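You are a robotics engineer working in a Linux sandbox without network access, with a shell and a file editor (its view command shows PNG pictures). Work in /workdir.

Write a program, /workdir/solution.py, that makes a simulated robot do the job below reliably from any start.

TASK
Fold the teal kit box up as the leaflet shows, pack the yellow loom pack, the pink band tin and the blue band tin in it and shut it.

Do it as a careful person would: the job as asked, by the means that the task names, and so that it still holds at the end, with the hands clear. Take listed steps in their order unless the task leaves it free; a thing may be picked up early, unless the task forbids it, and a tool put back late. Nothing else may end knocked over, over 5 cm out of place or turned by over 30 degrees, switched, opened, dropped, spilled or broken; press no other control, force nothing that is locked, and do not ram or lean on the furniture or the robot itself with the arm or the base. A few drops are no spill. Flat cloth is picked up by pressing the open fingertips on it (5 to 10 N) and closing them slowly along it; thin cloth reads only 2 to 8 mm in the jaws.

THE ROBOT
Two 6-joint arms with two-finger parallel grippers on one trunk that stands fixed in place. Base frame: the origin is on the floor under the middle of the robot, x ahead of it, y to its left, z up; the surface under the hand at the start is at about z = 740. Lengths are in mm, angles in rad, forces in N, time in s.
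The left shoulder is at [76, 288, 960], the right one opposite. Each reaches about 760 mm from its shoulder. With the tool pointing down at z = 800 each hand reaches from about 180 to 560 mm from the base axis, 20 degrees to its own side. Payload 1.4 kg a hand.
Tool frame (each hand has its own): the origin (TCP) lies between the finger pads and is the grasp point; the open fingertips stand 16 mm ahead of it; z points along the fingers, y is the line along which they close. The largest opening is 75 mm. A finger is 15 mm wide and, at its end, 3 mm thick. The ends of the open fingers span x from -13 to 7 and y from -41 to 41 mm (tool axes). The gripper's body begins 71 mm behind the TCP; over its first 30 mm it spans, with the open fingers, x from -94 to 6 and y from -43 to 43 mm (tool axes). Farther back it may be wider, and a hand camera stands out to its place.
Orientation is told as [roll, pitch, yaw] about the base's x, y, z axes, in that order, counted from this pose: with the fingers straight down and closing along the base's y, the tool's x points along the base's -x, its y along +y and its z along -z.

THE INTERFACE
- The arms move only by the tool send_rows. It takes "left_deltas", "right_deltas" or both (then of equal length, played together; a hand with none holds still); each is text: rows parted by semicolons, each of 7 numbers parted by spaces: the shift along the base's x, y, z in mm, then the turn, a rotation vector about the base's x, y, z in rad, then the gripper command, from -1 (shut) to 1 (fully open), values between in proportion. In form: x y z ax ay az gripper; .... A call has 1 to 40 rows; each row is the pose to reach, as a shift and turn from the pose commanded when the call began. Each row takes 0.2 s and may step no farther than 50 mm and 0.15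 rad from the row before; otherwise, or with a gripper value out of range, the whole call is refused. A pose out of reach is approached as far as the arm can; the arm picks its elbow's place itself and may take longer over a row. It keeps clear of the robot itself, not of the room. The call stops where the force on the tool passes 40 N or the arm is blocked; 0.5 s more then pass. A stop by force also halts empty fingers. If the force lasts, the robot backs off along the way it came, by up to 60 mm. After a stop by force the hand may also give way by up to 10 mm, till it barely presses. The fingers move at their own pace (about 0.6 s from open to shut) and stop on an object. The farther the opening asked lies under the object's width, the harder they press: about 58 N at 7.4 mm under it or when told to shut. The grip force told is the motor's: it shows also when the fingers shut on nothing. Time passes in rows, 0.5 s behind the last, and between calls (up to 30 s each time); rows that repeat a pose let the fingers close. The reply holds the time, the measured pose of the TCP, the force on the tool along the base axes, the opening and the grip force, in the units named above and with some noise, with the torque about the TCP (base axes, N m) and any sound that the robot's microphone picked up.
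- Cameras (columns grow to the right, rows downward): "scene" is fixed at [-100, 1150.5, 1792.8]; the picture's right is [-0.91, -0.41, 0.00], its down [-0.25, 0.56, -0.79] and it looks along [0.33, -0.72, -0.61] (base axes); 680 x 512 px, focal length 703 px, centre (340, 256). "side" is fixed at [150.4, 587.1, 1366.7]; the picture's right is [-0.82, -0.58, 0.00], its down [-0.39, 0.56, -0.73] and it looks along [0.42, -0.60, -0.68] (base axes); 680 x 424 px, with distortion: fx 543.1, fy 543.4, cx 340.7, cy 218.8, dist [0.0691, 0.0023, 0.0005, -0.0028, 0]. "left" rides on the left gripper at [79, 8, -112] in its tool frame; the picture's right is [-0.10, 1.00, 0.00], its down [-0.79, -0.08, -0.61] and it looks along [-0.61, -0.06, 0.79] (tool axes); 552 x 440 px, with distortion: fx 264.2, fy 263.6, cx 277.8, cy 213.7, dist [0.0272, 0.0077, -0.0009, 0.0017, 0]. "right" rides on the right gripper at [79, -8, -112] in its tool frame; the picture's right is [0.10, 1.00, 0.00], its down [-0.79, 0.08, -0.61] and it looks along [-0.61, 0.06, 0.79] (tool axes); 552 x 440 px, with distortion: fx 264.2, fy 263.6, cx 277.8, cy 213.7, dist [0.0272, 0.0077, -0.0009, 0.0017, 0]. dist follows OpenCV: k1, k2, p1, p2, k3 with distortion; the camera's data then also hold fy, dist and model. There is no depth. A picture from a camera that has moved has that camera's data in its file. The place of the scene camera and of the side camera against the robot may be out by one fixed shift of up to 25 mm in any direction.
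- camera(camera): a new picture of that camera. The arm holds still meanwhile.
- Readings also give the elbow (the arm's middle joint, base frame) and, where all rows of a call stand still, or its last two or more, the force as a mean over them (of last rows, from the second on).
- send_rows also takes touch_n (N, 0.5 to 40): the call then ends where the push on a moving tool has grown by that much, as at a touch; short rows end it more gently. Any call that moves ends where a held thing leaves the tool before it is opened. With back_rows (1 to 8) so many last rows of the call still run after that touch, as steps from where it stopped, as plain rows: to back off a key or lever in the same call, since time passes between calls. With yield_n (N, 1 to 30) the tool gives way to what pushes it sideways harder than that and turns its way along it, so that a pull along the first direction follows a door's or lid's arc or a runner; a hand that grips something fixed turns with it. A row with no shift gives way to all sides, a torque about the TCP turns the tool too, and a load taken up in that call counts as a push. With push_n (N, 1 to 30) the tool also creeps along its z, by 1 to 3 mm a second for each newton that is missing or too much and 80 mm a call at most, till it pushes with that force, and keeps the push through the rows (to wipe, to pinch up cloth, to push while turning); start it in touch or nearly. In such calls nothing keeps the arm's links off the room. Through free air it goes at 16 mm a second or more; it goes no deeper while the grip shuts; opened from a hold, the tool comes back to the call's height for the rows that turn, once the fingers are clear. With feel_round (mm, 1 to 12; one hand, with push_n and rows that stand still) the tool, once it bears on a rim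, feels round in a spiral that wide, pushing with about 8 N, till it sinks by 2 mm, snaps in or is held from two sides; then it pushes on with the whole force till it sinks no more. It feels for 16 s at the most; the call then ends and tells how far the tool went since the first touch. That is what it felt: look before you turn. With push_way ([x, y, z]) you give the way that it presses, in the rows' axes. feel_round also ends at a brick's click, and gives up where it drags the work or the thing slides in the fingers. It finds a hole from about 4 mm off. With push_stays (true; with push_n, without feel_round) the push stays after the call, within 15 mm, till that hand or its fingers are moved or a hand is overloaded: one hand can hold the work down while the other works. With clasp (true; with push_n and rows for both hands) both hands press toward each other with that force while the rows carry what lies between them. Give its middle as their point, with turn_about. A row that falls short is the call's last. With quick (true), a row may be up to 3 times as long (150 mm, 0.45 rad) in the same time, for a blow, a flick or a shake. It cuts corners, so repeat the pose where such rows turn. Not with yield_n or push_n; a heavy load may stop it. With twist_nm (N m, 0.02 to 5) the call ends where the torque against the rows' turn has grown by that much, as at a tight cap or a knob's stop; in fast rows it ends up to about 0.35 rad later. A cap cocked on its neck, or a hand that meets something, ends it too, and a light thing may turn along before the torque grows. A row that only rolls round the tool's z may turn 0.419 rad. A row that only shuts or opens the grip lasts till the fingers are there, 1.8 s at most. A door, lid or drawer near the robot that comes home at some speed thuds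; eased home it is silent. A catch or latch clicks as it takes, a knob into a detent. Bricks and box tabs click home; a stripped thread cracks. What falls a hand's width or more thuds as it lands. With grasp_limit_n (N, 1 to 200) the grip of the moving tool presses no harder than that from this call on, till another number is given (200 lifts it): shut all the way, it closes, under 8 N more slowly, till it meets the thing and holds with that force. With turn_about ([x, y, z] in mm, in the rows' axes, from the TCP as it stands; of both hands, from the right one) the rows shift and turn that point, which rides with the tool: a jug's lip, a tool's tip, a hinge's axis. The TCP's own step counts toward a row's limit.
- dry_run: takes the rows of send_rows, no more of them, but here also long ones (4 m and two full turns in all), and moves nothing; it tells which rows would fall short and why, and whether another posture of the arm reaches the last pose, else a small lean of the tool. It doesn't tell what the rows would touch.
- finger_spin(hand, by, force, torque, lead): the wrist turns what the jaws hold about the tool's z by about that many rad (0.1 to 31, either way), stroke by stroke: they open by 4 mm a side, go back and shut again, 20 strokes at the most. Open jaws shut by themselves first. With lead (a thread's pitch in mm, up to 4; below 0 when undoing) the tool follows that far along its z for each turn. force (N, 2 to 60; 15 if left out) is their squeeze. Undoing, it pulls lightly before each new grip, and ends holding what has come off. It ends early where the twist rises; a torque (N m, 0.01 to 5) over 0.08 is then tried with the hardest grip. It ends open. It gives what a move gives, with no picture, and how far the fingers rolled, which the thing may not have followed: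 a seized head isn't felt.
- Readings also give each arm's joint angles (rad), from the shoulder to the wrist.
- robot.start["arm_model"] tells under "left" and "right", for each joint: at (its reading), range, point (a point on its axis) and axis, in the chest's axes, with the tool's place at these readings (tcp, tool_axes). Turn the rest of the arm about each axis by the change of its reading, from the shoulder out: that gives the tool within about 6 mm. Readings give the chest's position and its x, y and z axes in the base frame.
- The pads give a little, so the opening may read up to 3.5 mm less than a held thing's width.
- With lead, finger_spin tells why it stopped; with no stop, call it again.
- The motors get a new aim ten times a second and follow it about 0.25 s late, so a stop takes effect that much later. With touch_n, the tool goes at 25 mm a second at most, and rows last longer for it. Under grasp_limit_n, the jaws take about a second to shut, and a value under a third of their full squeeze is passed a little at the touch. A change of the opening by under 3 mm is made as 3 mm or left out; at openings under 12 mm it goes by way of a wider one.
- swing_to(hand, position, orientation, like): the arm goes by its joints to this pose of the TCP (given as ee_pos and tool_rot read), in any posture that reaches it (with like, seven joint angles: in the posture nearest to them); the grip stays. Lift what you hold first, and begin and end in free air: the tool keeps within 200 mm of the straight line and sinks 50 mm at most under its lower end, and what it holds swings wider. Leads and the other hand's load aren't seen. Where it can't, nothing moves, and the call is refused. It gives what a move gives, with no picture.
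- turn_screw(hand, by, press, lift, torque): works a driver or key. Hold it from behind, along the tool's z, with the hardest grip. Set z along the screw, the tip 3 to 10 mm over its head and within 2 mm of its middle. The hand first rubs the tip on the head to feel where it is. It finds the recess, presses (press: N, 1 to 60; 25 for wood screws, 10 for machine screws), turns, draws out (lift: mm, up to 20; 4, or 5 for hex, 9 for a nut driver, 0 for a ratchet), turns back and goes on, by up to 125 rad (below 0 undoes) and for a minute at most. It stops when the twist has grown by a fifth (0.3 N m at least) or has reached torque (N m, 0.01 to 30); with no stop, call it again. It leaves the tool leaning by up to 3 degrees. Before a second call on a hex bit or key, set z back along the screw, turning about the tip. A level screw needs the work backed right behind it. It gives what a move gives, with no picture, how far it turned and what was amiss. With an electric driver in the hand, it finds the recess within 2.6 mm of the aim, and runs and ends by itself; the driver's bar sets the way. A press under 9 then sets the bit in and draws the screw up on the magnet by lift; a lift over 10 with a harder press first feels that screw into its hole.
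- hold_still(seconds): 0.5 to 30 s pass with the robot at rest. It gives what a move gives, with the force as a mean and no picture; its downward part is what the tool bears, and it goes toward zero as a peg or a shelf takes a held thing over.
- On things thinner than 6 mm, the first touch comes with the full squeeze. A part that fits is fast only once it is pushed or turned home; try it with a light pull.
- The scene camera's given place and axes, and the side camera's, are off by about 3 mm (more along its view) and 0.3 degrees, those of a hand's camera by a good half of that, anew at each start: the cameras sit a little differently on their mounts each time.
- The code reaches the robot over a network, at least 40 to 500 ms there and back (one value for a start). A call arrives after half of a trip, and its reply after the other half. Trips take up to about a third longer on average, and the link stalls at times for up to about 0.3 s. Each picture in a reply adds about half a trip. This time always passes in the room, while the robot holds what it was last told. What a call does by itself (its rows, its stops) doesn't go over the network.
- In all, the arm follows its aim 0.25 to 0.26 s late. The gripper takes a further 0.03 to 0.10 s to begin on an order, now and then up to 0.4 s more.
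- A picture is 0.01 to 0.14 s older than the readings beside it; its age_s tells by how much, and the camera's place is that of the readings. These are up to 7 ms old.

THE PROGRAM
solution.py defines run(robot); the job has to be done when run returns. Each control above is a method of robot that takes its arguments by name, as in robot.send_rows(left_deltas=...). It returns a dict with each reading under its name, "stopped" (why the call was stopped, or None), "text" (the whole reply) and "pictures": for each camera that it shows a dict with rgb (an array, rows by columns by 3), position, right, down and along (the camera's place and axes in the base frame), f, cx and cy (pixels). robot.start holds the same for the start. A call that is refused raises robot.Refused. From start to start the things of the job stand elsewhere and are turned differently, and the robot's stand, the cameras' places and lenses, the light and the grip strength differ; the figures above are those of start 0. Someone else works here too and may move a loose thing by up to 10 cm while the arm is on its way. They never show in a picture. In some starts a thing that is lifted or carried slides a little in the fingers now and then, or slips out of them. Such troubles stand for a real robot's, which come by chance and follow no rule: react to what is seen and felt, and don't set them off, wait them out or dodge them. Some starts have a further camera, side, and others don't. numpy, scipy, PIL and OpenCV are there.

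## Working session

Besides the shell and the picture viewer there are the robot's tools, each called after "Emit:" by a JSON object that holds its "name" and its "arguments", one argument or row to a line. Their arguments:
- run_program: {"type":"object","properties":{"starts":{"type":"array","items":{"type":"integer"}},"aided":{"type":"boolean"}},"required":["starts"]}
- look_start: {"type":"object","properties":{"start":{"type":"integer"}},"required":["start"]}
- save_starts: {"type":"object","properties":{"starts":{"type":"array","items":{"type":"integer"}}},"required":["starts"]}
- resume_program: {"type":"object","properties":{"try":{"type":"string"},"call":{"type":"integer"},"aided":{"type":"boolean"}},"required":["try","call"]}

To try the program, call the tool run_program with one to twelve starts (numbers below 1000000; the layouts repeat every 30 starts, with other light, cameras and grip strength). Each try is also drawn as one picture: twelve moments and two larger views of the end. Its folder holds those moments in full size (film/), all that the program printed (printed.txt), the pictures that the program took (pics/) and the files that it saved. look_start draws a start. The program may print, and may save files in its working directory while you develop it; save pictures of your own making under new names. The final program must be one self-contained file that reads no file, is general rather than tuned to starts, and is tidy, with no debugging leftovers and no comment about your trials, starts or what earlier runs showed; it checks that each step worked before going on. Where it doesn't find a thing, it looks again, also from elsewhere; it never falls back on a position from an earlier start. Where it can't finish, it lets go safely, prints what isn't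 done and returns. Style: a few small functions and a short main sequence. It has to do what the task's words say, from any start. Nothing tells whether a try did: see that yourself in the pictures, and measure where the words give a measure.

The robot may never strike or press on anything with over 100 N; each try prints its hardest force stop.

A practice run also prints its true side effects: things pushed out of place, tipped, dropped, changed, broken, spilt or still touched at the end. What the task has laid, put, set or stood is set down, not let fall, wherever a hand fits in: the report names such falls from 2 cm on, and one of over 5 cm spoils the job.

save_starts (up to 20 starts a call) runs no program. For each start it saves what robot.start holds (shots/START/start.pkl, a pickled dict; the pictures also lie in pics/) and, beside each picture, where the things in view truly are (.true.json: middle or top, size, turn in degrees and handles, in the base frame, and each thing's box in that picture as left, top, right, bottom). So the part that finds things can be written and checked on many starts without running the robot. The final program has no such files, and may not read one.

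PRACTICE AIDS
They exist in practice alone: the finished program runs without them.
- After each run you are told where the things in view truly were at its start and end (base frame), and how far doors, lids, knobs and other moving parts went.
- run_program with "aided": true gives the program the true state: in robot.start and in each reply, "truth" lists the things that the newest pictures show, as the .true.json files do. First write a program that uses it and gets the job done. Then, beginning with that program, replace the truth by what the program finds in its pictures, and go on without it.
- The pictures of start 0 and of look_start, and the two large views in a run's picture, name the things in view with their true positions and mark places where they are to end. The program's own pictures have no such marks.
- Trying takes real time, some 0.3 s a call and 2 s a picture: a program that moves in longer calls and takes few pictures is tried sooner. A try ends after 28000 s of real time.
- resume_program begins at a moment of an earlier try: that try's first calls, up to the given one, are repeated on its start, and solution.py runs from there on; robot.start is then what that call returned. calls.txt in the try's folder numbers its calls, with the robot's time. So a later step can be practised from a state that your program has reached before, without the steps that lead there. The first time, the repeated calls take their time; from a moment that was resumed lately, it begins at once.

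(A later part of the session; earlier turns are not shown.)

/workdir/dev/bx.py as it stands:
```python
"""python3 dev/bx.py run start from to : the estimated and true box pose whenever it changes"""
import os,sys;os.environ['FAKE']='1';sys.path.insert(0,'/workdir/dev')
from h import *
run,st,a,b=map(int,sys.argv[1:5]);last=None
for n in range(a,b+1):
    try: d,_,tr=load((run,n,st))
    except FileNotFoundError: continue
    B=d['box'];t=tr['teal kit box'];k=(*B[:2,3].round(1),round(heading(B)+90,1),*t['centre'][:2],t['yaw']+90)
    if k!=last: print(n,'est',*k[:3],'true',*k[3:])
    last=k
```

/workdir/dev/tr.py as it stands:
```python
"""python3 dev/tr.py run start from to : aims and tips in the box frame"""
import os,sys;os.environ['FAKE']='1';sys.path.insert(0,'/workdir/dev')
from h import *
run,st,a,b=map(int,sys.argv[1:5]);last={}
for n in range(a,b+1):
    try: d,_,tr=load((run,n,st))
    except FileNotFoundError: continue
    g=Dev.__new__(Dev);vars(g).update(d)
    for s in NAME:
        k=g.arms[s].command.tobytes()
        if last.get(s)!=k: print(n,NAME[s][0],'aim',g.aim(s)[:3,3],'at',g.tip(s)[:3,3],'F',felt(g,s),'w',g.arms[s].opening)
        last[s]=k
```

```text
truly, at the end (base frame, mm): teal kit box middle [289.0, -179.0, 803.0], turned -152.0 degrees; yellow loom pack middle [300.0, -153.0, 798.0], turned 132.0 degrees; teal kit box inside top [292.0, -181.0, 805.0], turned -152.0 degrees; pink band tin middle [321.0, -127.0, 777.0], turned -155.0 degrees; blue band tin middle [261.0, -159.0, 809.0], turned -117.0 degrees; teal kit box right lid wing middle [267.0, -212.0, 948.0], turned to 29.4 degrees (shut 90.0, open 0.0); teal kit box lid middle [345.0, -180.0, 908.0], turned to -20.9 degrees (shut 90.0, open 0.0); teal kit box tuck flap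 middle [354.0, -172.0, 933.0], turned to 172.0 degrees (shut 90.0, open 0.0); teal kit box right back ear middle [243.0, -224.0, 868.0], turned to 89.4 degrees (shut 90.0, open 0.0); teal kit box right wall top middle [230.0, -189.0, 880.0], turned to 96.7 degrees (shut 90.0, open 0.0); teal kit box back wall middle [323.0, -204.0, 841.0], turned to 89.3 degrees (shut 90.0, open 0.0); teal kit box right inner wall middle [229.0, -200.0, 858.0], turned to 82.5 degrees (shut 90.0, open 0.0); teal kit box right outer wall middle [225.0, -203.0, 860.0], turned to 89.5 degrees (shut 90.0, open 0.0); teal kit box right front ear middle [209.0, -181.0, 847.0], turned to 89.4 degrees (shut 90.0, open 0.0); teal kit box left lid wing middle [402.0, -129.0, 875.0], turned to 80.2 degrees (shut 90.0, open 0.0); teal kit box front wall middle [264.0, -128.0, 806.0], turned to 90.0 degrees (shut 90.0, open 0.0)
truly, parts that move: teal kit box right front ear turns from 90 (shut) to 0 (open) degrees: -0 at the start, -0 to 172 on the way, 89.4 at the end; teal kit box right inner wall turns from 90 (shut) to 0 (open) degrees: -0 at the start, -0 to 105.5 on the way, 82.5 at the end; teal kit box right wall top turns from 90 (shut) to 0 (open) degrees: -0 at the start, -0.4 to 100.3 on the way, 96.7 at the end; teal kit box right outer wall turns from 90 (shut) to 0 (open) degrees: -0 at the start, -0 to 90.5 on the way, 89.5 at the end; teal kit box right lid wing turns from 90 (shut) to 0 (open) degrees: 0 at the start, -0.5 to 105 on the way, 29.4 at the end; teal kit box right back ear turns from 90 (shut) to 0 (open) degrees: 0 at the start, -54 to 169.8 on the way, 89.4 at the end; teal kit box front wall turns from 90 (shut) to 0 (open) degrees: 0 at the start, 0 to 93.9 on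 the way, 90 at the end; teal kit box back wall turns from 90 (shut) to 0 (open) degrees: -0 at the start, -0 to 160.3 on the way, 89.3 at the end
NOT DONE shut the lid
Trying to shut the lid: the box is not seen clearly
at close:107 check:8 look:46
Trying to shut the lid: the box is not seen clearly
at look:46
Trying to shut the lid: the box is not seen clearly
at look:46
Trying to shut the lid: the box is not seen clearly
at look:46

start 291: the program ran to its end; ended at 506 s after 379 calls; force stops 0; side effects: kit box front is still touched; kit box right side is still touched; kit box right inner is still touched; kit box does not stay where it was left; picture: runs/142_start291/film.png
truly, at the start (base frame, mm): teal kit box middle [343.0, 281.0, 741.0], turned -101.0 degrees; yellow loom pack middle [436.0, -40.0, 758.0], turned -41.0 degrees; teal kit box inside top [347.0, 281.0, 742.0], turned -101.0 degrees; pink band tin middle [338.0, -153.0, 757.0], turned -41.0 degrees; blue band tin middle [387.0, -96.0, 757.0], turned -41.0 degrees; teal kit box back wall middle [418.0, 267.0, 741.0], turned to -0.0 degrees (shut 90.0, open 0.0); teal kit box right back ear middle [396.0, 164.0, 741.0], turned to 0.0 degrees (shut 90.0, open 0.0); teal kit box right outer wall middle [322.0, 173.0, 741.0], turned to -0.0 degrees (shut 90.0, open 0.0); teal kit box front wall middle [269.0, 296.0, 741.0], turned to 0.0 degrees (shut 90.0, open 0.0); teal kit box lid middle [491.0, 252.0, 741.0], turned to -0.0 degrees (shut 90.0, open 0.0); teal kit box left back ear middle [437.0, 370.0, 741.0], turned to 0.0 degrees (shut 90.0, open 0.0); teal kit box left outer wall middle [365.0, 390.0, 741.0], turned to -0.0 degrees (shut 90.0, open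 0.0); teal kit box right wall top middle [316.0, 146.0, 741.0], turned to -0.0 degrees (shut 90.0, open 0.0); teal kit box right front ear middle [250.0, 193.0, 741.0], turned to -0.0 degrees (shut 90.0, open 0.0); teal kit box right lid wing middle [474.0, 158.0, 741.0], turned to 0.0 degrees (shut 90.0, open 0.0); teal kit box left wall top middle [370.0, 417.0, 741.0], turned to -0.0 degrees (shut 90.0, open 0.0)
truly, at the end (base frame, mm): teal kit box middle [388.0, 185.0, 743.0], turned -79.0 degrees; yellow loom pack middle [436.0, -40.0, 758.0], turned -41.0 degrees; teal kit box inside top [392.0, 186.0, 744.0], turned -79.0 degrees; pink band tin middle [338.0, -153.0, 757.0], turned -41.0 degrees; blue band tin middle [387.0, -96.0, 757.0], turned -41.0 degrees; teal kit box right front ear middle [375.0, 98.0, 769.0], turned to 89.9 degrees (shut 90.0, open 0.0); teal kit box right inner wall middle [403.0, 106.0, 771.0], turned to 93.7 degrees (shut 90.0, open 0.0); teal kit box right outer wall middle [404.0, 102.0, 771.0], turned to 90.6 degrees (shut 90.0, open 0.0); teal kit box right wall top middle [404.0, 105.0, 796.0], turned to 87.0 degrees (shut 90.0, open 0.0); teal kit box left front ear middle [331.0, 278.0, 764.0], turned to 34.0 degrees (shut 90.0, open 0.0); teal kit box right back ear middle [435.0, 110.0, 771.0], turned to 90.0 degrees (shut 90.0, open 0.0); teal kit box front wall middle [338.0, 176.0, 768.0], turned to 89.5 degrees (shut 90.0, open 0.0); teal kit box left outer wall middle [367.0, 294.0, 741.0], turned to 1.5 degrees (shut 90.0, open 0.0); teal kit box left wall top middle [362.0, 321.0, 741.0], turned to 0.8 degrees (shut 90.0, open 0.0); teal kit box right lid wing middle [468.0, 105.0, 847.0], turned to -1.3 degrees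 (shut 90.0, open 0.0); teal kit box back wall middle [441.0, 196.0, 768.0], turned to 83.3 degrees (shut 90.0, open 0.0)
truly, parts that move: teal kit box back wall turns from 90 (shut) to 0 (open) degrees: -0 at the start, -0 to 154.3 on the way, 83.3 at the end; teal kit box right back ear turns from 90 (shut) to 0 (open) degrees: 0 at the start, -31.5 to 172 on the way, 90 at the end; teal kit box right outer wall turns from 90 (shut) to 0 (open) degrees: -0 at the start, -1 to 90.6 on the way, 90.6 at the end; teal kit box front wall turns from 90 (shut) to 0 (open) degrees: 0 at the start, 0 to 91.4 on the way, 89.5 at the end; teal kit box lid turns from 90 (shut) to 0 (open) degrees: -0 at the start, -25.1 to 43.8 on the way, 0.4 at the end; teal kit box left back ear turns from 90 (shut) to 0 (open) degrees: 0 at the start, -31.5 to 0 on the way, -10.2 at the end; teal kit box left outer wall turns from 90 (shut) to 0 (open) degrees: -0 at the start, -0 to 2.8 on the way, 1.5 at the end; teal kit box right wall top turns from 90 (shut) to 0 (open) degrees: -0 at the start, -0.4 to 87 on the way, 87 at the end
Trouble the right hand cannot reach far enough run:7 finish:148 withdraw:138
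Trying to bend the back wall: a flap did not come off the table
at bend_back_wall:25 start_back_wall:59 flip:43
Trying to fold and lock the right side: the right hand cannot reach far enough
at make_side:64 pinch_side:99
Trying to fold and lock the right side: the right hand cannot reach far enough
at withdraw:138
Trying to fold and lock the right side: the right hand cannot reach far enough
at withdraw:138
Trying to fold and lock the right side: the right hand cannot reach far enough
at withdraw:138

start 284: the program ran to its end; ended at 981 s after 586 calls; force stops 0; side effects: none; picture: runs/142_start284/film.png
truly, at the start (base frame, mm): teal kit box middle [351.0, 238.0, 741.0], turned -121.0 degrees; yellow loom pack middle [446.0, -214.0, 758.0], turned -146.0 degrees; teal kit box inside top [354.0, 236.0, 742.0], turned -121.0 degrees; pink band tin middle [362.0, -90.0, 757.0], turned -146.0 degrees; blue band tin middle [404.0, -152.0, 757.0], turned -146.0 degrees; teal kit box right outer wall middle [294.0, 142.0, 741.0], turned to -0.0 degrees (shut 90.0, open 0.0); teal kit box right front ear middle [233.0, 185.0, 741.0], turned to -0.0 degrees (shut 90.0, open 0.0); teal kit box right wall top middle [280.0, 119.0, 741.0], turned to -0.0 degrees (shut 90.0, open 0.0); teal kit box right inner wall middle [266.0, 96.0, 741.0], turned to -0.0 degrees (shut 90.0, open 0.0); teal kit box front wall middle [285.0, 276.0, 741.0], turned to 0.0 degrees (shut 90.0, open 0.0); teal kit box right back ear middle [361.0, 109.0, 741.0], turned to 0.0 degrees (shut 90.0, open 0.0); teal kit box back wall middle [416.0, 199.0, 741.0], turned to -0.0 degrees (shut 90.0, open 0.0); party goods board middle [404.0, -152.0, 744.0], turned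 -146.0 degrees; teal kit box right lid wing middle [433.0, 78.0, 741.0], turned to 0.0 degrees (shut 90.0, open 0.0); teal kit box left front ear middle [340.0, 366.0, 741.0], turned to -0.0 degrees (shut 90.0, open 0.0); teal kit box left outer wall middle [407.0, 333.0, 741.0], turned to -0.0 degrees (shut 90.0, open 0.0)
truly, at the end (base frame, mm): teal kit box middle [403.0, 74.0, 741.0], turned -92.0 degrees; yellow loom pack middle [396.0, 73.0, 752.0], turned 179.0 degrees; teal kit box inside top [407.0, 74.0, 742.0], turned -92.0 degrees; pink band tin middle [398.0, 118.0, 751.0], turned -42.0 degrees; blue band tin middle [398.0, 26.0, 751.0], turned -43.0 degrees; party goods board middle [404.0, -153.0, 744.0], turned -146.0 degrees; teal kit box left wall top middle [405.0, 158.0, 791.0], turned to 93.7 degrees (shut 90.0, open 0.0); teal kit box right wall top middle [400.0, -9.0, 791.0], turned to 91.4 degrees (shut 90.0, open 0.0); teal kit box left front ear middle [376.0, 159.0, 765.0], turned to 89.4 degrees (shut 90.0, open 0.0); teal kit box right front ear middle [371.0, -8.0, 765.0], turned to 89.4 degrees (shut 90.0, open 0.0); teal kit box left outer wall middle [405.0, 160.0, 766.0], turned to 89.5 degrees (shut 90.0, open 0.0); teal kit box right outer wall middle [400.0, -12.0, 766.0], turned to 89.5 degrees (shut 90.0, open 0.0); teal kit box left inner wall middle [405.0, 155.0, 766.0], turned to 85.5 degrees (shut 90.0, open 0.0); teal kit box right inner wall middle [400.0, -7.0, 767.0], turned to 87.8 degrees (shut 90.0, open 0.0); teal kit box left lid wing middle [404.0, 150.0, 771.0], turned to 94.4 degrees (shut 90.0, open 0.0); teal kit box right lid wing middle [400.0, -1.0, 771.0], turned to 95.4 degrees (shut 90.0, open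 0.0)
truly, parts that move: teal kit box right outer wall turns from 90 (shut) to 0 (open) degrees: -0 at the start, -0 to 90.6 on the way, 89.5 at the end; teal kit box right front ear turns from 90 (shut) to 0 (open) degrees: -0 at the start, -0.2 to 172 on the way, 89.4 at the end; teal kit box right wall top turns from 90 (shut) to 0 (open) degrees: -0 at the start, -0.4 to 100.1 on the way, 91.4 at the end; teal kit box right inner wall turns from 90 (shut) to 0 (open) degrees: -0 at the start, -0 to 106.9 on the way, 87.8 at the end; teal kit box front wall turns from 90 (shut) to 0 (open) degrees: 0 at the start, 0 to 93.4 on the way, 89.4 at the end; teal kit box right back ear turns from 90 (shut) to 0 (open) degrees: 0 at the start, -42.8 to 171.7 on the way, 89.4 at the end; teal kit box back wall turns from 90 (shut) to 0 (open) degrees: -0 at the start, -0 to 157.1 on the way, 91 at the end; teal kit box right lid wing turns from 90 (shut) to 0 (open) degrees: 0 at the start, 0 to 172 on the way, 95.4 at the end
finished

start 297: the program ran to its end; ended at 792 s after 596 calls; force stops 0; side effects: none; picture: runs/142_start297/film.png
truly, at the start (base frame, mm): teal kit box middle [404.0, 126.0, 741.0], turned -92.0 degrees; yellow loom pack middle [371.0, -232.0, 758.0], turned 163.0 degrees; teal kit box inside top [408.0, 126.0, 742.0], turned -92.0 degrees; pink band tin middle [414.0, -88.0, 759.0], turned 163.0 degrees; blue band tin middle [393.0, -160.0, 759.0], turned 163.0 degrees; party goods board middle [393.0, -160.0, 745.0], turned 163.0 degrees; teal kit box front wall middle [328.0, 129.0, 741.0], turned to 0.0 degrees (shut 90.0, open 0.0); teal kit box right front ear middle [325.0, 24.0, 741.0], turned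 to -0.0 degrees (shut 90.0, open 0.0); teal kit box left front ear middle [334.0, 235.0, 741.0], turned to -0.0 degrees (shut 90.0, open 0.0); teal kit box right inner wall middle [397.0, -38.0, 741.0], turned to -0.1 degrees (shut 90.0, open 0.0); teal kit box right outer wall middle [399.0, 16.0, 741.0], turned to 0.0 degrees (shut 90.0, open 0.0); teal kit box left outer wall middle [408.0, 237.0, 741.0], turned to -0.0 degrees (shut 90.0, open 0.0); teal kit box right wall top middle [398.0, -12.0, 741.0], turned to -0.1 degrees (shut 90.0, open 0.0); teal kit box left wall top middle [409.0, 265.0, 741.0], turned to 0.0 degrees (shut 90.0, open 0.0); teal kit box back wall middle [480.0, 123.0, 741.0], turned to -0.0 degrees (shut 90.0, open 0.0); teal kit box left inner wall middle [410.0, 291.0, 741.0], turned to 0.0 degrees (shut 90.0, open 0.0)
truly, at the end (base frame, mm): teal kit box middle [397.0, 70.0, 741.0], turned -93.0 degrees; yellow loom pack middle [389.0, 70.0, 752.0], turned 178.0 degrees; teal kit box inside top [401.0, 70.0, 742.0], turned -93.0 degrees; pink band tin middle [394.0, 117.0, 751.0], turned -96.0 degrees; blue band tin middle [395.0, 22.0, 751.0], turned -97.0 degrees; party goods board middle [400.0, -158.0, 744.0], turned 160.0 degrees; teal kit box right wall top middle [393.0, -13.0, 791.0], turned to 94.3 degrees (shut 90.0, open 0.0); teal kit box left wall top middle [401.0, 154.0, 791.0], turned to 94.7 degrees (shut 90.0, open 0.0); teal kit box right front ear middle [364.0, -12.0, 765.0], turned to 89.4 degrees (shut 90.0, open 0.0); teal kit box left front ear middle [372.0, 155.0, 765.0], turned to 89.4 degrees (shut 90.0, open 0.0); teal kit box right outer wall middle [393.0, -16.0, 766.0], turned to 89.5 degrees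 (shut 90.0, open 0.0); teal kit box left outer wall middle [401.0, 156.0, 766.0], turned to 89.5 degrees (shut 90.0, open 0.0); teal kit box right lid wing middle [392.0, -7.0, 771.0], turned to 91.4 degrees (shut 90.0, open 0.0); teal kit box right inner wall middle [393.0, -10.0, 766.0], turned to 84.9 degrees (shut 90.0, open 0.0); teal kit box left lid wing middle [400.0, 147.0, 771.0], turned to 92.6 degrees (shut 90.0, open 0.0); teal kit box left inner wall middle [401.0, 151.0, 766.0], turned to 84.4 degrees (shut 90.0, open 0.0)
truly, parts that move: teal kit box front wall turns from 90 (shut) to 0 (open) degrees: 0 at the start, -0.1 to 92.2 on the way, 89.2 at the end; teal kit box right front ear turns from 90 (shut) to 0 (open) degrees: -0 at the start, -0 to 172 on the way, 89.4 at the end; teal kit box left front ear turns from 90 (shut) to 0 (open) degrees: -0 at the start, -0 to 172 on the way, 89.4 at the end; teal kit box right inner wall turns from 90 (shut) to 0 (open) degrees: -0.1 at the start, -0.1 to 99.4 on the way, 84.9 at the end; teal kit box right outer wall turns from 90 (shut) to 0 (open) degrees: 0 at the start, -0.3 to 90.5 on the way, 89.5 at the end; teal kit box left outer wall turns from 90 (shut) to 0 (open) degrees: -0 at the start, -0 to 90.5 on the way, 89.5 at the end; teal kit box right wall top turns from 90 (shut) to 0 (open) degrees: -0.1 at the start, -0.4 to 100.5 on the way, 94.3 at the end; teal kit box left wall top turns from 90 (shut) to 0 (open) degrees: 0 at the start, -0.3 to 100.4 on the way, 94.7 at the end
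finished

start 275: the program ran to its end; ended at 728 s after 582 calls; force stops 0; side effects: none; picture: runs/142_start275/film.png
truly, at the start (base frame, mm): teal kit box middle [448.0, 177.0, 741.0], turned -78.0 degrees; yellow loom pack middle [628.0, -120.0, 758.0], turned -20.0 degrees; teal kit box inside top [452.0, 178.0, 742.0], turned -78.0 degrees; pink band tin middle [577.0, -261.0, 757.0], turned -20.0 degrees; blue band tin middle [602.0, -190.0, 757.0], turned -20.0 degrees; teal kit box right front ear middle [396.0, 59.0, 741.0], turned to -0.0 degrees (shut 90.0, open 0.0); teal kit box right inner wall middle [481.0, 15.0, 741.0], turned to -0.0 degrees (shut 90.0, open 0.0); teal kit box front wall middle [374.0, 162.0, 741.0], turned to 0.0 degrees (shut 90.0, open 0.0); teal kit box right wall top middle [475.0, 41.0, 741.0], turned to -0.0 degrees (shut 90.0, open 0.0); teal kit box right outer wall middle [470.0, 68.0, 741.0], turned to -0.0 degrees (shut 90.0, open 0.0); teal kit box left front ear middle [354.0, 265.0, 741.0], turned to -0.0 degrees (shut 90.0, open 0.0); party goods board middle [602.0, -190.0, 744.0], turned -20.0 degrees; teal kit box right back ear middle [542.0, 88.0, 741.0], turned to 0.0 degrees (shut 90.0, open 0.0); teal kit box left outer wall middle [426.0, 286.0, 741.0], turned to -0.0 degrees (shut 90.0, open 0.0); teal kit box left wall top middle [420.0, 312.0, 741.0], turned to -0.0 degrees (shut 90.0, open 0.0); teal kit box back wall middle [522.0, 192.0, 741.0], turned to -0.0 degrees (shut 90.0, open 0.0)
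truly, at the end (base frame, mm): teal kit box middle [391.0, 57.0, 741.0], turned -93.0 degrees; yellow loom pack middle [385.0, 60.0, 752.0], turned -2.0 degrees; teal kit box inside top [395.0, 57.0, 742.0], turned -93.0 degrees; pink band tin middle [391.0, 100.0, 751.0], turned 83.0 degrees; blue band tin middle [390.0, 8.0, 751.0], turned 67.0 degrees; teal kit box right wall top middle [386.0, -26.0, 791.0], turned to 91.1 degrees (shut 90.0, open 0.0); teal kit box left wall top middle [395.0, 141.0, 791.0], turned to 94.2 degrees (shut 90.0, open 0.0); teal kit box right front ear middle [357.0, -25.0, 765.0], turned to 89.4 degrees (shut 90.0, open 0.0); teal kit box left front ear middle [366.0, 142.0, 765.0], turned to 89.4 degrees (shut 90.0, open 0.0); teal kit box right outer wall middle [386.0, -29.0, 766.0], turned to 89.5 degrees (shut 90.0, open 0.0); teal kit box right inner wall middle [386.0, -23.0, 767.0], turned to 88.1 degrees (shut 90.0, open 0.0); teal kit box right lid wing middle [386.0, -19.0, 771.0], turned to 93.3 degrees (shut 90.0, open 0.0); teal kit box left outer wall middle [395.0, 143.0, 766.0], turned to 89.5 degrees (shut 90.0, open 0.0); teal kit box left inner wall middle [395.0, 138.0, 766.0], turned to 85.0 degrees (shut 90.0, open 0.0); teal kit box left lid wing middle [394.0, 134.0, 771.0], turned to 93.0 degrees (shut 90.0, open 0.0); teal kit box right back ear middle [415.0, -28.0, 764.0], turned to 89.4 degrees (shut 90.0, open 0.0)
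truly, parts that move: teal kit box right front ear turns from 90 (shut) to 0 (open) degrees: -0 at the start, -0 to 172 on the way, 89.4 at the end; teal kit box right inner wall turns from 90 (shut) to 0 (open) degrees: -0 at the start, -0 to 102.7 on the way, 88.1 at the end; teal kit box front wall turns from 90 (shut) to 0 (open) degrees: 0 at the start, 0 to 92 on the way, 89.3 at the end; teal kit box right wall top turns from 90 (shut) to 0 (open) degrees: -0 at the start, -0.4 to 100.2 on the way, 91.1 at the end; teal kit box right outer wall turns from 90 (shut) to 0 (open) degrees: -0 at the start, -0 to 90.5 on the way, 89.5 at the end; teal kit box left front ear turns from 90 (shut) to 0 (open) degrees: -0 at the start, -0 to 172 on the way, 89.4 at the end; teal kit box right back ear turns from 90 (shut) to 0 (open) degrees: 0 at the start, -53.6 to 171.8 on the way, 89.4 at the end; teal kit box left outer wall turns from 90 (shut) to 0 (open) degrees: -0 at the start, -0 to 90.5 on the way, 89.5 at the end
finished

start 276: the program ran to its end; ended at 1018 s after 619 calls; force stops 0; side effects: none; picture: runs/142_start276/film.png
truly, at the start (base frame, mm): teal kit box middle [297.0, 91.0, 741.0], turned -100.0 degrees; yellow loom pack middle [249.0, -148.0, 760.0], turned 22.0 degrees; teal kit box inside top [301.0, 90.0, 742.0], turned -100.0 degrees; pink band tin middle [305.0, -287.0, 758.0], turned 22.0 degrees; blue band tin middle [277.0, -218.0, 759.0], turned 22.0 degrees; party goods board middle [277.0, -217.0, 745.0], turned 22.0 degrees; teal kit box right outer wall middle [278.0, -18.0, 741.0], turned to 0.1 degrees (shut 90.0, open 0.0); teal kit box front wall middle [222.0, 104.0, 741.0], turned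 to -0.0 degrees (shut 90.0, open 0.0); teal kit box right front ear middle [206.0, -1.0, 741.0], turned to 0.0 degrees (shut 90.0, open 0.0); teal kit box right wall top middle [274.0, -45.0, 741.0], turned to -0.1 degrees (shut 90.0, open 0.0); teal kit box back wall middle [372.0, 78.0, 741.0], turned to 0.0 degrees (shut 90.0, open 0.0); teal kit box right back ear middle [353.0, -25.0, 741.0], turned to 0.0 degrees (shut 90.0, open 0.0); teal kit box right inner wall middle [269.0, -72.0, 741.0], turned to -0.1 degrees (shut 90.0, open 0.0); teal kit box left outer wall middle [316.0, 200.0, 741.0], turned to -0.0 degrees (shut 90.0, open 0.0); teal kit box left front ear middle [241.0, 207.0, 741.0], turned to -0.0 degrees (shut 90.0, open 0.0); teal kit box lid middle [446.0, 66.0, 741.0], turned to -0.0 degrees (shut 90.0, open 0.0)
truly, at the end (base frame, mm): teal kit box middle [400.0, 54.0, 741.0], turned -93.0 degrees; yellow loom pack middle [406.0, 54.0, 752.0], turned -1.0 degrees; teal kit box inside top [404.0, 54.0, 742.0], turned -93.0 degrees; pink band tin middle [402.0, 95.0, 751.0], turned 154.0 degrees; blue band tin middle [401.0, 3.0, 751.0], turned 169.0 degrees; party goods board middle [277.0, -217.0, 744.0], turned 22.0 degrees; teal kit box right wall top middle [396.0, -30.0, 791.0], turned to 91.0 degrees (shut 90.0, open 0.0); teal kit box left wall top middle [404.0, 138.0, 791.0], turned to 95.2 degrees (shut 90.0, open 0.0); teal kit box left front ear middle [375.0, 139.0, 765.0], turned to 89.4 degrees (shut 90.0, open 0.0); teal kit box right outer wall middle [396.0, -32.0, 766.0], turned to 89.5 degrees (shut 90.0, open 0.0); teal kit box right inner wall middle [396.0, -27.0, 767.0], turned to 88.2 degrees (shut 90.0, open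 0.0); teal kit box right lid wing middle [396.0, -22.0, 771.0], turned to 93.9 degrees (shut 90.0, open 0.0); teal kit box left outer wall middle [404.0, 140.0, 766.0], turned to 89.5 degrees (shut 90.0, open 0.0); teal kit box left inner wall middle [404.0, 135.0, 766.0], turned to 84.0 degrees (shut 90.0, open 0.0); teal kit box left lid wing middle [403.0, 131.0, 771.0], turned to 93.4 degrees (shut 90.0, open 0.0); teal kit box right back ear middle [425.0, -31.0, 764.0], turned to 89.4 degrees (shut 90.0, open 0.0)
truly, parts that move: teal kit box right outer wall turns from 90 (shut) to 0 (open) degrees: 0.1 at the start, -0 to 90.5 on the way, 89.5 at the end; teal kit box front wall turns from 90 (shut) to 0 (open) degrees: -0 at the start, -0 to 90.4 on the way, 89.4 at the end; teal kit box right front ear turns from 90 (shut) to 0 (open) degrees: 0 at the start, 0 to 172 on the way, 89.4 at the end; teal kit box right wall top turns from 90 (shut) to 0 (open) degrees: -0.1 at the start, -0.4 to 100.5 on the way, 91 at the end; teal kit box back wall turns from 90 (shut) to 0 (open) degrees: 0 at the start, 0 to 162.6 on the way, 91.1 at the end; teal kit box right back ear turns from 90 (shut) to 0 (open) degrees: 0 at the start, -63.8 to 172 on the way, 89.4 at the end; teal kit box right inner wall turns from 90 (shut) to 0 (open) degrees: -0.1 at the start, -0.1 to 103 on the way, 88.2 at the end; teal kit box left outer wall turns from 90 (shut) to 0 (open) degrees: -0 at the start, -0 to 90.5 on the way, 89.5 at the end
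finished

start 270: the program ran to its end; ended at 848 s after 609 calls; force stops 0; side effects: none; picture: runs/142_start270/film.png
truly, at the start (base frame, mm): teal kit box middle [397.0, 58.0, 741.0], turned -69.0 degrees; yellow loom pack middle [430.0, -267.0, 759.0], turned -157.0 degrees; teal kit box inside top [401.0, 59.0, 742.0], turned -69.0 degrees; pink band tin middle [371.0, -130.0, 759.0], turned -157.0 degrees; blue band tin middle [401.0, -199.0, 759.0], turned -157.0 degrees; party goods board middle [401.0, -198.0, 745.0], turned -157.0 degrees; teal kit box front wall middle [326.0, 31.0, 741.0], turned to 0.0 degrees (shut 90.0, open 0.0); teal kit box left front ear middle [290.0, 129.0, 741.0], turned to 0.0 degrees (shut 90.0, open 0.0); teal kit box left outer wall middle [357.0, 161.0, 741.0], turned to -0.0 degrees (shut 90.0, open 0.0); teal kit box right front ear middle [365.0, -67.0, 741.0], turned to -0.1 degrees (shut 90.0, open 0.0); teal kit box left wall top middle [347.0, 187.0, 741.0], turned to 0.0 degrees (shut 90.0, open 0.0); teal kit box right inner wall middle [456.0, -96.0, 741.0], turned to -0.0 degrees (shut 90.0, open 0.0); teal kit box left inner wall middle [338.0, 212.0, 741.0], turned to 0.0 degrees (shut 90.0, open 0.0); teal kit box right wall top middle [446.0, -71.0, 741.0], turned to -0.0 degrees (shut 90.0, open 0.0); teal kit box right outer wall middle [437.0, -46.0, 741.0], turned to -0.1 degrees (shut 90.0, open 0.0); teal kit box back wall middle [468.0, 85.0, 741.0], turned to -0.1 degrees (shut 90.0, open 0.0)
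truly, at the end (base frame, mm): teal kit box middle [401.0, 59.0, 741.0], turned -94.0 degrees; yellow loom pack middle [397.0, 58.0, 752.0], turned 176.0 degrees; teal kit box inside top [405.0, 58.0, 742.0], turned -94.0 degrees; pink band tin middle [403.0, 102.0, 751.0], turned -52.0 degrees; blue band tin middle [399.0, 9.0, 751.0], turned -38.0 degrees; party goods board middle [396.0, -197.0, 744.0], turned -154.0 degrees; teal kit box right wall top middle [395.0, -25.0, 791.0], turned to 91.2 degrees (shut 90.0, open 0.0); teal kit box left wall top middle [406.0, 142.0, 791.0], turned to 95.3 degrees (shut 90.0, open 0.0); teal kit box left front ear middle [377.0, 144.0, 765.0], turned to 89.4 degrees (shut 90.0, open 0.0); teal kit box right outer wall middle [395.0, -27.0, 766.0], turned to 89.5 degrees (shut 90.0, open 0.0); teal kit box right inner wall middle [395.0, -22.0, 767.0], turned to 88.0 degrees (shut 90.0, open 0.0); teal kit box left outer wall middle [406.0, 144.0, 766.0], turned to 89.5 degrees (shut 90.0, open 0.0); teal kit box right lid wing middle [395.0, -17.0, 771.0], turned to 94.1 degrees (shut 90.0, open 0.0); teal kit box left inner wall middle [406.0, 139.0, 766.0], turned to 83.8 degrees (shut 90.0, open 0.0); teal kit box left lid wing middle [405.0, 135.0, 771.0], turned to 93.3 degrees (shut 90.0, open 0.0); teal kit box right back ear middle [424.0, -27.0, 764.0], turned to 89.4 degrees (shut 90.0, open 0.0)
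truly, parts that move: teal kit box front wall turns from 90 (shut) to 0 (open) degrees: 0 at the start, 0 to 90.6 on the way, 89.3 at the end; teal kit box left front ear turns from 90 (shut) to 0 (open) degrees: 0 at the start, -0.1 to 172 on the way, 89.4 at the end; teal kit box left outer wall turns from 90 (shut) to 0 (open) degrees: -0 at the start, -0.1 to 90.5 on the way, 89.5 at the end; teal kit box right front ear turns from 90 (shut) to 0 (open) degrees: -0.1 at the start, -0.1 to 172 on the way, 89.4 at the end; teal kit box left wall top turns from 90 (shut) to 0 (open) degrees: 0 at the start, -0.2 to 100.6 on the way, 95.3 at the end; teal kit box right inner wall turns from 90 (shut) to 0 (open) degrees: -0 at the start, -0 to 105.9 on the way, 88 at the end; teal kit box left inner wall turns from 90 (shut) to 0 (open) degrees: 0 at the start, 0 to 100 on the way, 83.8 at the end; teal kit box right wall top turns from 90 (shut) to 0 (open) degrees: -0 at the start, -0.4 to 100.4 on the way, 91.2 at the end
finished
```

```bash
cd /workdir; grep -n "#7" -A42 runs/142_start295/log.txt | cut -c1-200
```

```text
34:[356] #7
35-[356] > crease_wing -1
36-[365] box [0. 2. 0.] 0 tilt 0 bw=90 fw=90 lbe=89 llw=95 lwt=95 rbe=89 rfe=89 riw=86 row=90 rwt=93
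37-[365] #8
38-agreeing 383 {} [372] box [ 1. -1.  0.] 0 tilt 0 l=-3 lfe=89 liw=84 llw=95 lwt=95 rfe=89 riw=86 row=90 rwt=93
39-[388] > crease_wing 1
40-[397] box [2. 9. 0.] 0 tilt 0 bw=89 fw=90 lbe=89 lfe=89 liw=84 llw=95 low=90 lwt=95 rbe=89 rlw=64 rwt=93
41-[397] #9
42-agreeing 208 {'l': -44} [410] box [1. 0. 0.] 0 tilt 0 bw=90 fw=90 l=-42 lwt=95 rbe=89 rfe=89 riw=86 rlw=64 row=90 rwt=93 tf=71
43-[410] #10
44-agreeing 211 {} [413] box [-1. -1.  0.] 0 tilt 0 bw=90 fw=90 l=-42 lwt=95 rbe=89 rfe=89 riw=86 rlw=64 row=90 rwt=93 tf=71
45-[413] > take yellow loom pack
46-yell 0.93 [430] > put yellow loom pack
47-agreeing 211 {} [433] box [0. 0. 0.] 0 tilt 0 bw=90 fw=90 l=-42 lfe=89 liw=84 low=90 lwt=95 rfe=89 riw=86 row=90 rwt=93
48-agreeing 164 {} [446] box [-0. -1.  0.] 0 tilt 0 bw=90 fw=90 l=-42 llw=95 lwt=95 rbe=89 riw=86 rlw=64 row=90 rwt=93 tf=71
49-yell 0.75 in box at [ 0.  -8.1] 179 [446] #11
50-agreeing 202 {} [449] box [1. 0. 0.] 0 tilt 0 bw=90 fw=90 l=-42 llw=95 rbe=89 rfe=89 riw=86 rlw=64 row=90 rwt=93 tf=71
51-[449] > take pink band tin
52-pink 0.73 [466] > put pink band tin
53-agreeing 101 {} [469] box [1. 0. 0.] 0 tilt 0 bw=90 fw=90 l=-42 lbe=89 lfe=89 liw=84 llw=95 low=90 lwt=95 rwt=93 tf=71
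54-agreeing 158 {} [482] box [-1. -1.  0.] 0 tilt 0 bw=90 fw=90 l=-42 llw=93 lwt=95 rbe=89 riw=86 rlw=63 row=90 rwt=93 tf=71
55-pink 0.69 in box at [-44.5  -2.1] 87 [482] #12
56-agreeing 195 {} [485] box [ 1. -0.  0.] 0 tilt 0 bw=90 fw=90 l=-42 lwt=95 rbe=89 rfe=89 riw=86 rlw=63 row=90 rwt=93 tf=71
57-[485] > take blue band tin
58-blue 0.62 [502] > put blue band tin
59-agreeing 138 {} [505] box [1. 1. 0.] 0 tilt 0 bw=90 fw=90 l=-42 lwt=95 rbe=89 rfe=89 riw=86 rlw=63 row=90 rwt=93 tf=71
60-agreeing 163 {} [518] box [1. 0. 0.] 0 tilt 0 bw=90 fw=90 l=-42 llw=93 lwt=95 rbe=89 riw=86 rlw=63 row=90 rwt=93 tf=71
61-blue 0.73 in box at [47.8  1.8] 87 [518] #13
62-agreeing 351 {} [523] box [-0.  0.  0.] 0 tilt 0 lfe=89 liw=84 llw=93 low=90 lwt=95 rbe=89 rfe=89 riw=86 rlw=63 row=90 rwt=93
63-agreeing 133 {} [536] box [1. 0. 0.] -1 tilt 0 bw=90 fw=90 lbe=89 lfe=89 liw=84 llw=93 low=90 lwt=95 rfe=89 rlw=63 rwt=93
64-agreeing 95 {'l': 88} [591] box [ 44. -51.  56.] -64 tilt 26 bw=89 fw=90 l=-23 llw=80 rbe=89 rfe=89 riw=82 rlw=34 row=90 rwt=97 tf=172
65-agreeing 73 {'l': 88} [594] box [ 99. -34.  66.] -47 tilt 24 bw=89 fw=90 l=-23 llw=80 rbe=89 rfe=89 riw=82 rlw=33 row=90 rwt=97 tf=172
66-Trying to shut the lid: the box is not seen clearly
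67-   at close:107 check:8 look:46
68-agreeing 30 {'l': 88} [605] box [ 240. -101.   61.] -62 tilt 33 bw=89 fw=90 l=-21 llw=80 rbe=89 rfe=89 riw=82 rlw=31 row=90 rwt=97 tf=172
69-agreeing 23 {'l': 88} [608] box [ 240. -101.   61.] -62 tilt 33 bw=89 fw=90 l=-21 llw=80 rbe=89 rfe=89 riw=82 rlw=31 row=90 rwt=97 tf=172
70-Trying to shut the lid: the box is not seen clearly
71-   at look:46
72-agreeing 0 {'l': 88} [619] box [ 240. -100.   62.] -62 tilt 33 bw=89 fw=90 l=-21 llw=80 rbe=89 rfe=89 riw=82 rlw=30 row=90 rwt=97 tf=172
73-agreeing 25 {'l': 88} [622] box [ 240. -100.   62.] -62 tilt 33 bw=89 fw=90 l=-21 llw=80 rbe=89 rfe=89 riw=82 rlw=30 row=90 rwt=97 tf=172
74-Trying to shut the lid: the box is not seen clearly
75-   at look:46
76-agreeing 0 {'l': 88} [633] box [238. -97.  59.] -62 tilt 33 bw=89 fw=90 l=-20 llw=80 rbe=89 rfe=89 riw=82 rlw=30 row=90 rwt=97 tf=172
```

```bash
cd /workdir && grep -n "#5" -A24 runs/142_start283/log.txt | cut -c1-330; echo; sed -n '6,40p' runs/142_start291/log.txt | cut -c1-200
```

```text
15:[211] #5
16-agreeing 183 {} [232] box [-1. -4.  0.] 0 tilt 0 bw=85 fw=88 lbe=-15 lfe=34 llw=39
17-agreeing 173 {'rbe': 82} [245] box [ 2. -1.  0.] 0 tilt 0 bw=76 fw=89 lbe=-15 lfe=34 llw=39
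18-[251] > raise_side 1
19-[263] > pinch_side 1
20-   ! dry right hand would fall short: row 1, 2, 3, 4 (row 1: the arm would meet the other arm; short by 5.0 mm and 0.035 rad; no clear posture reaches the last pose from here; it does with the tool turned by [0.14, 0.227, -0.035] rad about the base axes)
21-Trying to fold and lock the right side: a move would fall short
22-   at make_side:64 pinch_side:99
23-agreeing 203 {'row': 49} [283] box [ 4. -3.  0.] 0 tilt 0 bw=82 fw=89 lbe=-14 lfe=34 llw=39 riw=66
24-agreeing 207 {} [294] box [ 4. -3.  0.] 0 tilt 0 bw=82 fw=89 lbe=-14 lfe=34 llw=39 riw=66
25-[304] > pinch_side 1
26-   ! dry right hand would fall short: row 2, 3, 4 (row 2: the arm would meet the other arm; short by 10.0 mm and 0.07 rad; no clear posture reaches the last pose from here; it does with the tool turned by [0.122, 0.227, -0.035] rad about the base axes)
27-Trying to fold and lock the right side: a move would fall short
28-   at make_side:64 pinch_side:99
29-agreeing 191 {'row': 93} [324] box [ 1. -4.  1.] -2 tilt 1 bw=86 fw=89 lbe=-14 lfe=34 llw=39 rwt=78
30-agreeing 195 {} [335] box [ 2. -4.  1.] -1 tilt 1 bw=86 fw=89 lbe=-14 lfe=34 llw=39 rwt=78
31-[345] > pinch_side 1
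32-   ! 351 heard: click
33-[354] box [-2. -4.  4.] 0 tilt 2 fw=90 lfe=34 llw=39 rbe=89 rfe=89 riw=93 row=89 rwt=86
34-[354] > lock_side 1
35-[363] box [-3. -5.  0.] -1 tilt 0 bw=88 fw=90 lbe=-14 lfe=34 llw=39 rwt=88
36-[363] #6
37-agreeing 290 {} [370] box [ 1. -1.  0.] -1 tilt 0 lfe=34 llw=39 rfe=89 riw=91 rwt=88
38-agreeing 298 {} [383] box [ 0. -0.  0.] 0 tilt 0 bw=89 fw=90 llw=39 rbe=89 rfe=89 riw=91 row=89 rwt=88
39-agreeing 257 {'lbe': 76} [396] box [ 1. -0.  0.] 0 tilt 0 bw=88 fw=90 l=-3 llw=59 rbe=89 rfe=89 riw=91 row=89 rwt=88

[63] #1
yell 0.93 pink 0.77 blue 0.68 [68] #2
agreeing 328 {} [79] box [-0.  1.  0.] 0 tilt 0 
Trying to bend the back wall: a flap did not come off the table
   at bend_back_wall:25 start_back_wall:59 flip:43
agreeing 326 {'bw': 0} [146] box [-1.  0.  0.] 0 tilt 0 
agreeing 316 {} [165] box [-2.  1.  0.] 0 tilt 0 
agreeing 284 {'bw': 36} [216] box [-2. -0.  0.] 0 tilt 0 bw=35 llw=47
[216] #3
agreeing 255 {'fw': 21, 'bw': 23} [259] box [0. 1. 0.] 0 tilt 0 bw=25 fw=22 lfe=45 llw=37
[259] #4
agreeing 226 {'bw': 93} [298] box [ 0. -0.  0.] -1 tilt 0 bw=92 fw=21 lbe=-13 lfe=34 llw=43
[298] #5
agreeing 182 {} [309] box [1. 0. 0.] 0 tilt 0 fw=21 lfe=34 llw=43 rbe=-13
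agreeing 185 {} [330] box [-1. -1.  0.] -1 tilt 0 bw=91 fw=90 lbe=-13 lfe=34 llw=43
agreeing 161 {'rbe': 82} [343] box [0. 1. 0.] -1 tilt 0 bw=80 fw=89 lbe=-13 lfe=34 llw=43
[349] > raise_side 1
[361] > pinch_side 1
Trying to fold and lock the right side: the right hand cannot reach far enough
   at make_side:64 pinch_side:99
Trying to fold and lock the right side: the right hand cannot reach far enough
   at withdraw:138
Trying to fold and lock the right side: the right hand cannot reach far enough
   at withdraw:138
Trying to fold and lock the right side: the right hand cannot reach far enough
   at withdraw:138
Not done: fold and lock the right side
Traceback (most recent call last):
  File "/workdir/dev/h.py", line 160, in run
    try: f(robot);e=OPT.get('end','finished')
         ~^^^^^^^
  File "solution.py", line 7, in run
    go(begin(robot))
    ~~^^^^^^^^^^^^^^
  File "/workdir/dev/h.py", line 176, in go
```

```bash
cd /workdir && python3 dev/tr.py 142 295 372 397; python3 dev/bx.py 142 295 372 410; echo; python3 dev/tr.py 142 291 361 379;  python3 dev/bx.py 142 291 298 379; echo; python3 dev/tr.py 142 283 263 272; python3 dev/bx.py 142 283 211 363; C='[375,70,830.]' R=200 python3 dev/pm.py 142:295:397 142:295:410
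```

```text
372 l aim [ 74.  -43.8 165. ] at [ 74.1 -44.1 165.6] F [-0.  -0.  -0.5] w 0.0
372 r aim [190.6 -28.5 110. ] at [190.8 -28.4 112.2] F [-0.7  0.6 -1.4] w 20.1
374 l aim [ 47. -51.  38.] at [ 46.5 -49.3  40.3] F [-0.8  0.3 -1.3] w 30.9
376 l aim [ 47. -51.  38.] at [ 46.9 -50.   38.9] F [-0.5  0.4 -0.6] w 1.4
378 l aim [ 47. -51.  38.] at [ 49.5 -49.8  37. ] F [ -0.8   0.1 -15.1] w 1.4
380 l aim [ 47.  -49.8  38. ] at [ 49.3 -49.8  36.9] F [ -0.8   0.2 -15.1] w 1.4
382 l aim [ 47.  -49.8  38. ] at [ 50.1 -50.2  36.8] F [ -1.2  -0.  -15.8] w 1.4
384 r aim [103.2  51.  112. ] at [103.3  54.2 111.3] F [ 0.1 -0.9  0.7] w 1.0
388 r aim [ 93.    2.5 166.5] at [ 92.1   2.4 165.9] F [-0.2  0.2  0.4] w 30.1
390 r aim [152.2  48.5 105. ] at [151.8  47.1 106. ] F [ 0.1 -0.4 -0.3] w 46.1
392 r aim [ 55.2  48.5 105. ] at [ 55.8  45.8 104.9] F [-0.5  0.5  0. ] w 44.2
394 r aim [ 55.2  49.  105. ] at [ 54.4  47.9 105.6] F [-0.3  0.5 -0.5] w 40.6
396 r aim [152.2  48.5 105. ] at [152.8  48.4 103. ] F [0.  0.4 0.5] w 44.7
372 est 391.2 89.6 -0.5 true 384.0 91.0 0.0
382 est 375.0 60.0 4.0 true 384.0 91.0 0.0
397 est 375.0 60.0 4.0 true 378.0 61.0 5.0
410 est 382.2 59.4 4.3 true 377.0 61.0 5.0

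361 l aim [ 53.2 -51.9  36. ] at [ 54.3 -50.1  34.6] F [  0.1  -0.5 -14.3] w 1.2
361 r aim [72.5 -4.  38.8] at [69.9 -5.3 40.8] F [-0.1 -0.1 -2. ] w 44.8
363 r aim [75.9 -4.  22.3] at [75.1 -3.8 23. ] F [ 0.4 -0.3 -1.6] w 24.0
365 r aim [81. -4. 22.] at [83.3 -6.5 20.6] F [-0.6  0.8 -2. ] w 5.6
367 l aim [ 56.1 -51.9  36. ] at [ 58.1 -52.1  34.4] F [ -0.3  -0.1 -15. ] w 1.6
367 r aim [81. -4. 22.] at [81.3 -5.4 21. ] F [0.  0.2 0.1] w 5.6
369 r aim [84. -4. 22.] at [79.2 -4.6 27.6] F [ 1.4  1.6 -4.6] w 10.0
371 r aim [80.4 -6.3 25.1] at [80.4 -6.3 25.1] F [  1.    2.1 -11.2] w 14.4
373 l aim [ 56.1 -51.9  37. ] at [ 60.1 -50.7  35.3] F [ -1.6  -0.1 -16.6] w 1.2
298 est 356.3 238.3 -0.8 true 356.0 239.0 -1.0
304 est 385.0 231.0 8.1 true 356.0 239.0 -1.0
309 est 385.9 234.3 6.6 true 386.0 234.0 7.0
330 est 388.4 231.9 6.1 true 387.0 234.0 6.0
343 est 386.2 233.0 6.5 true 387.0 234.0 6.0
365 est 386.6 230.1 6.5 true 387.0 234.0 6.0
367 est 385.0 175.0 10.0 true 387.0 234.0 6.0

263 l aim [ 46.6 -55.1  36. ] at [ 48.9 -57.4  34.4] F [ -0.7   0.2 -15.7] w 1.2
263 r aim [72.5 -4.  38.8] at [68.8 -3.8 39.2] F [ 0.8 -0.4 -0.8] w 45.6
265 r aim [75.9 -4.  22.3] at [74.9 -3.3 22.9] F [ 0.7 -0.1 -1.1] w 24.4
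267 r aim [82.3 -4.  22. ] at [83.3 -5.3 21.6] F [-0.2  0.3 -2.4] w 5.6
269 r aim [84. -4. 22.] at [83.5 -4.2 25. ] F [ 0.9  1.1 -3.3] w 10.4
271 r aim [84. -4. 22.] at [83.5 -6.5 21.1] F [ 0.8  1.1 -9.5] w 14.8
211 est 377.8 109.9 4.8 true 392.0 110.0 5.0
232 est 386.0 112.4 4.7 true 397.0 112.0 5.0
245 est 383.0 115.6 4.7 true 397.0 112.0 5.0
267 est 383.1 113.9 4.7 true 397.0 112.0 5.0
283 est 382.2 120.9 5.2 true 395.0 115.0 5.0
291 est 385.0 120.9 6.0 true 395.0 115.0 5.0
294 est 384.6 119.6 6.0 true 397.0 114.0 6.0
308 est 385.1 114.6 6.0 true 397.0 114.0 6.0
324 est 386.7 119.8 7.4 true 398.0 117.0 6.0
332 est 385.0 119.8 6.0 true 398.0 117.0 6.0
335 est 383.7 116.2 4.8 true 395.0 113.0 4.0
349 est 383.9 114.4 4.8 true 395.0 113.0 4.0
354 est 383.9 114.4 4.8 true 395.0 115.0 5.0
363 est 383.9 114.4 4.8 true 394.0 116.0 4.0
```

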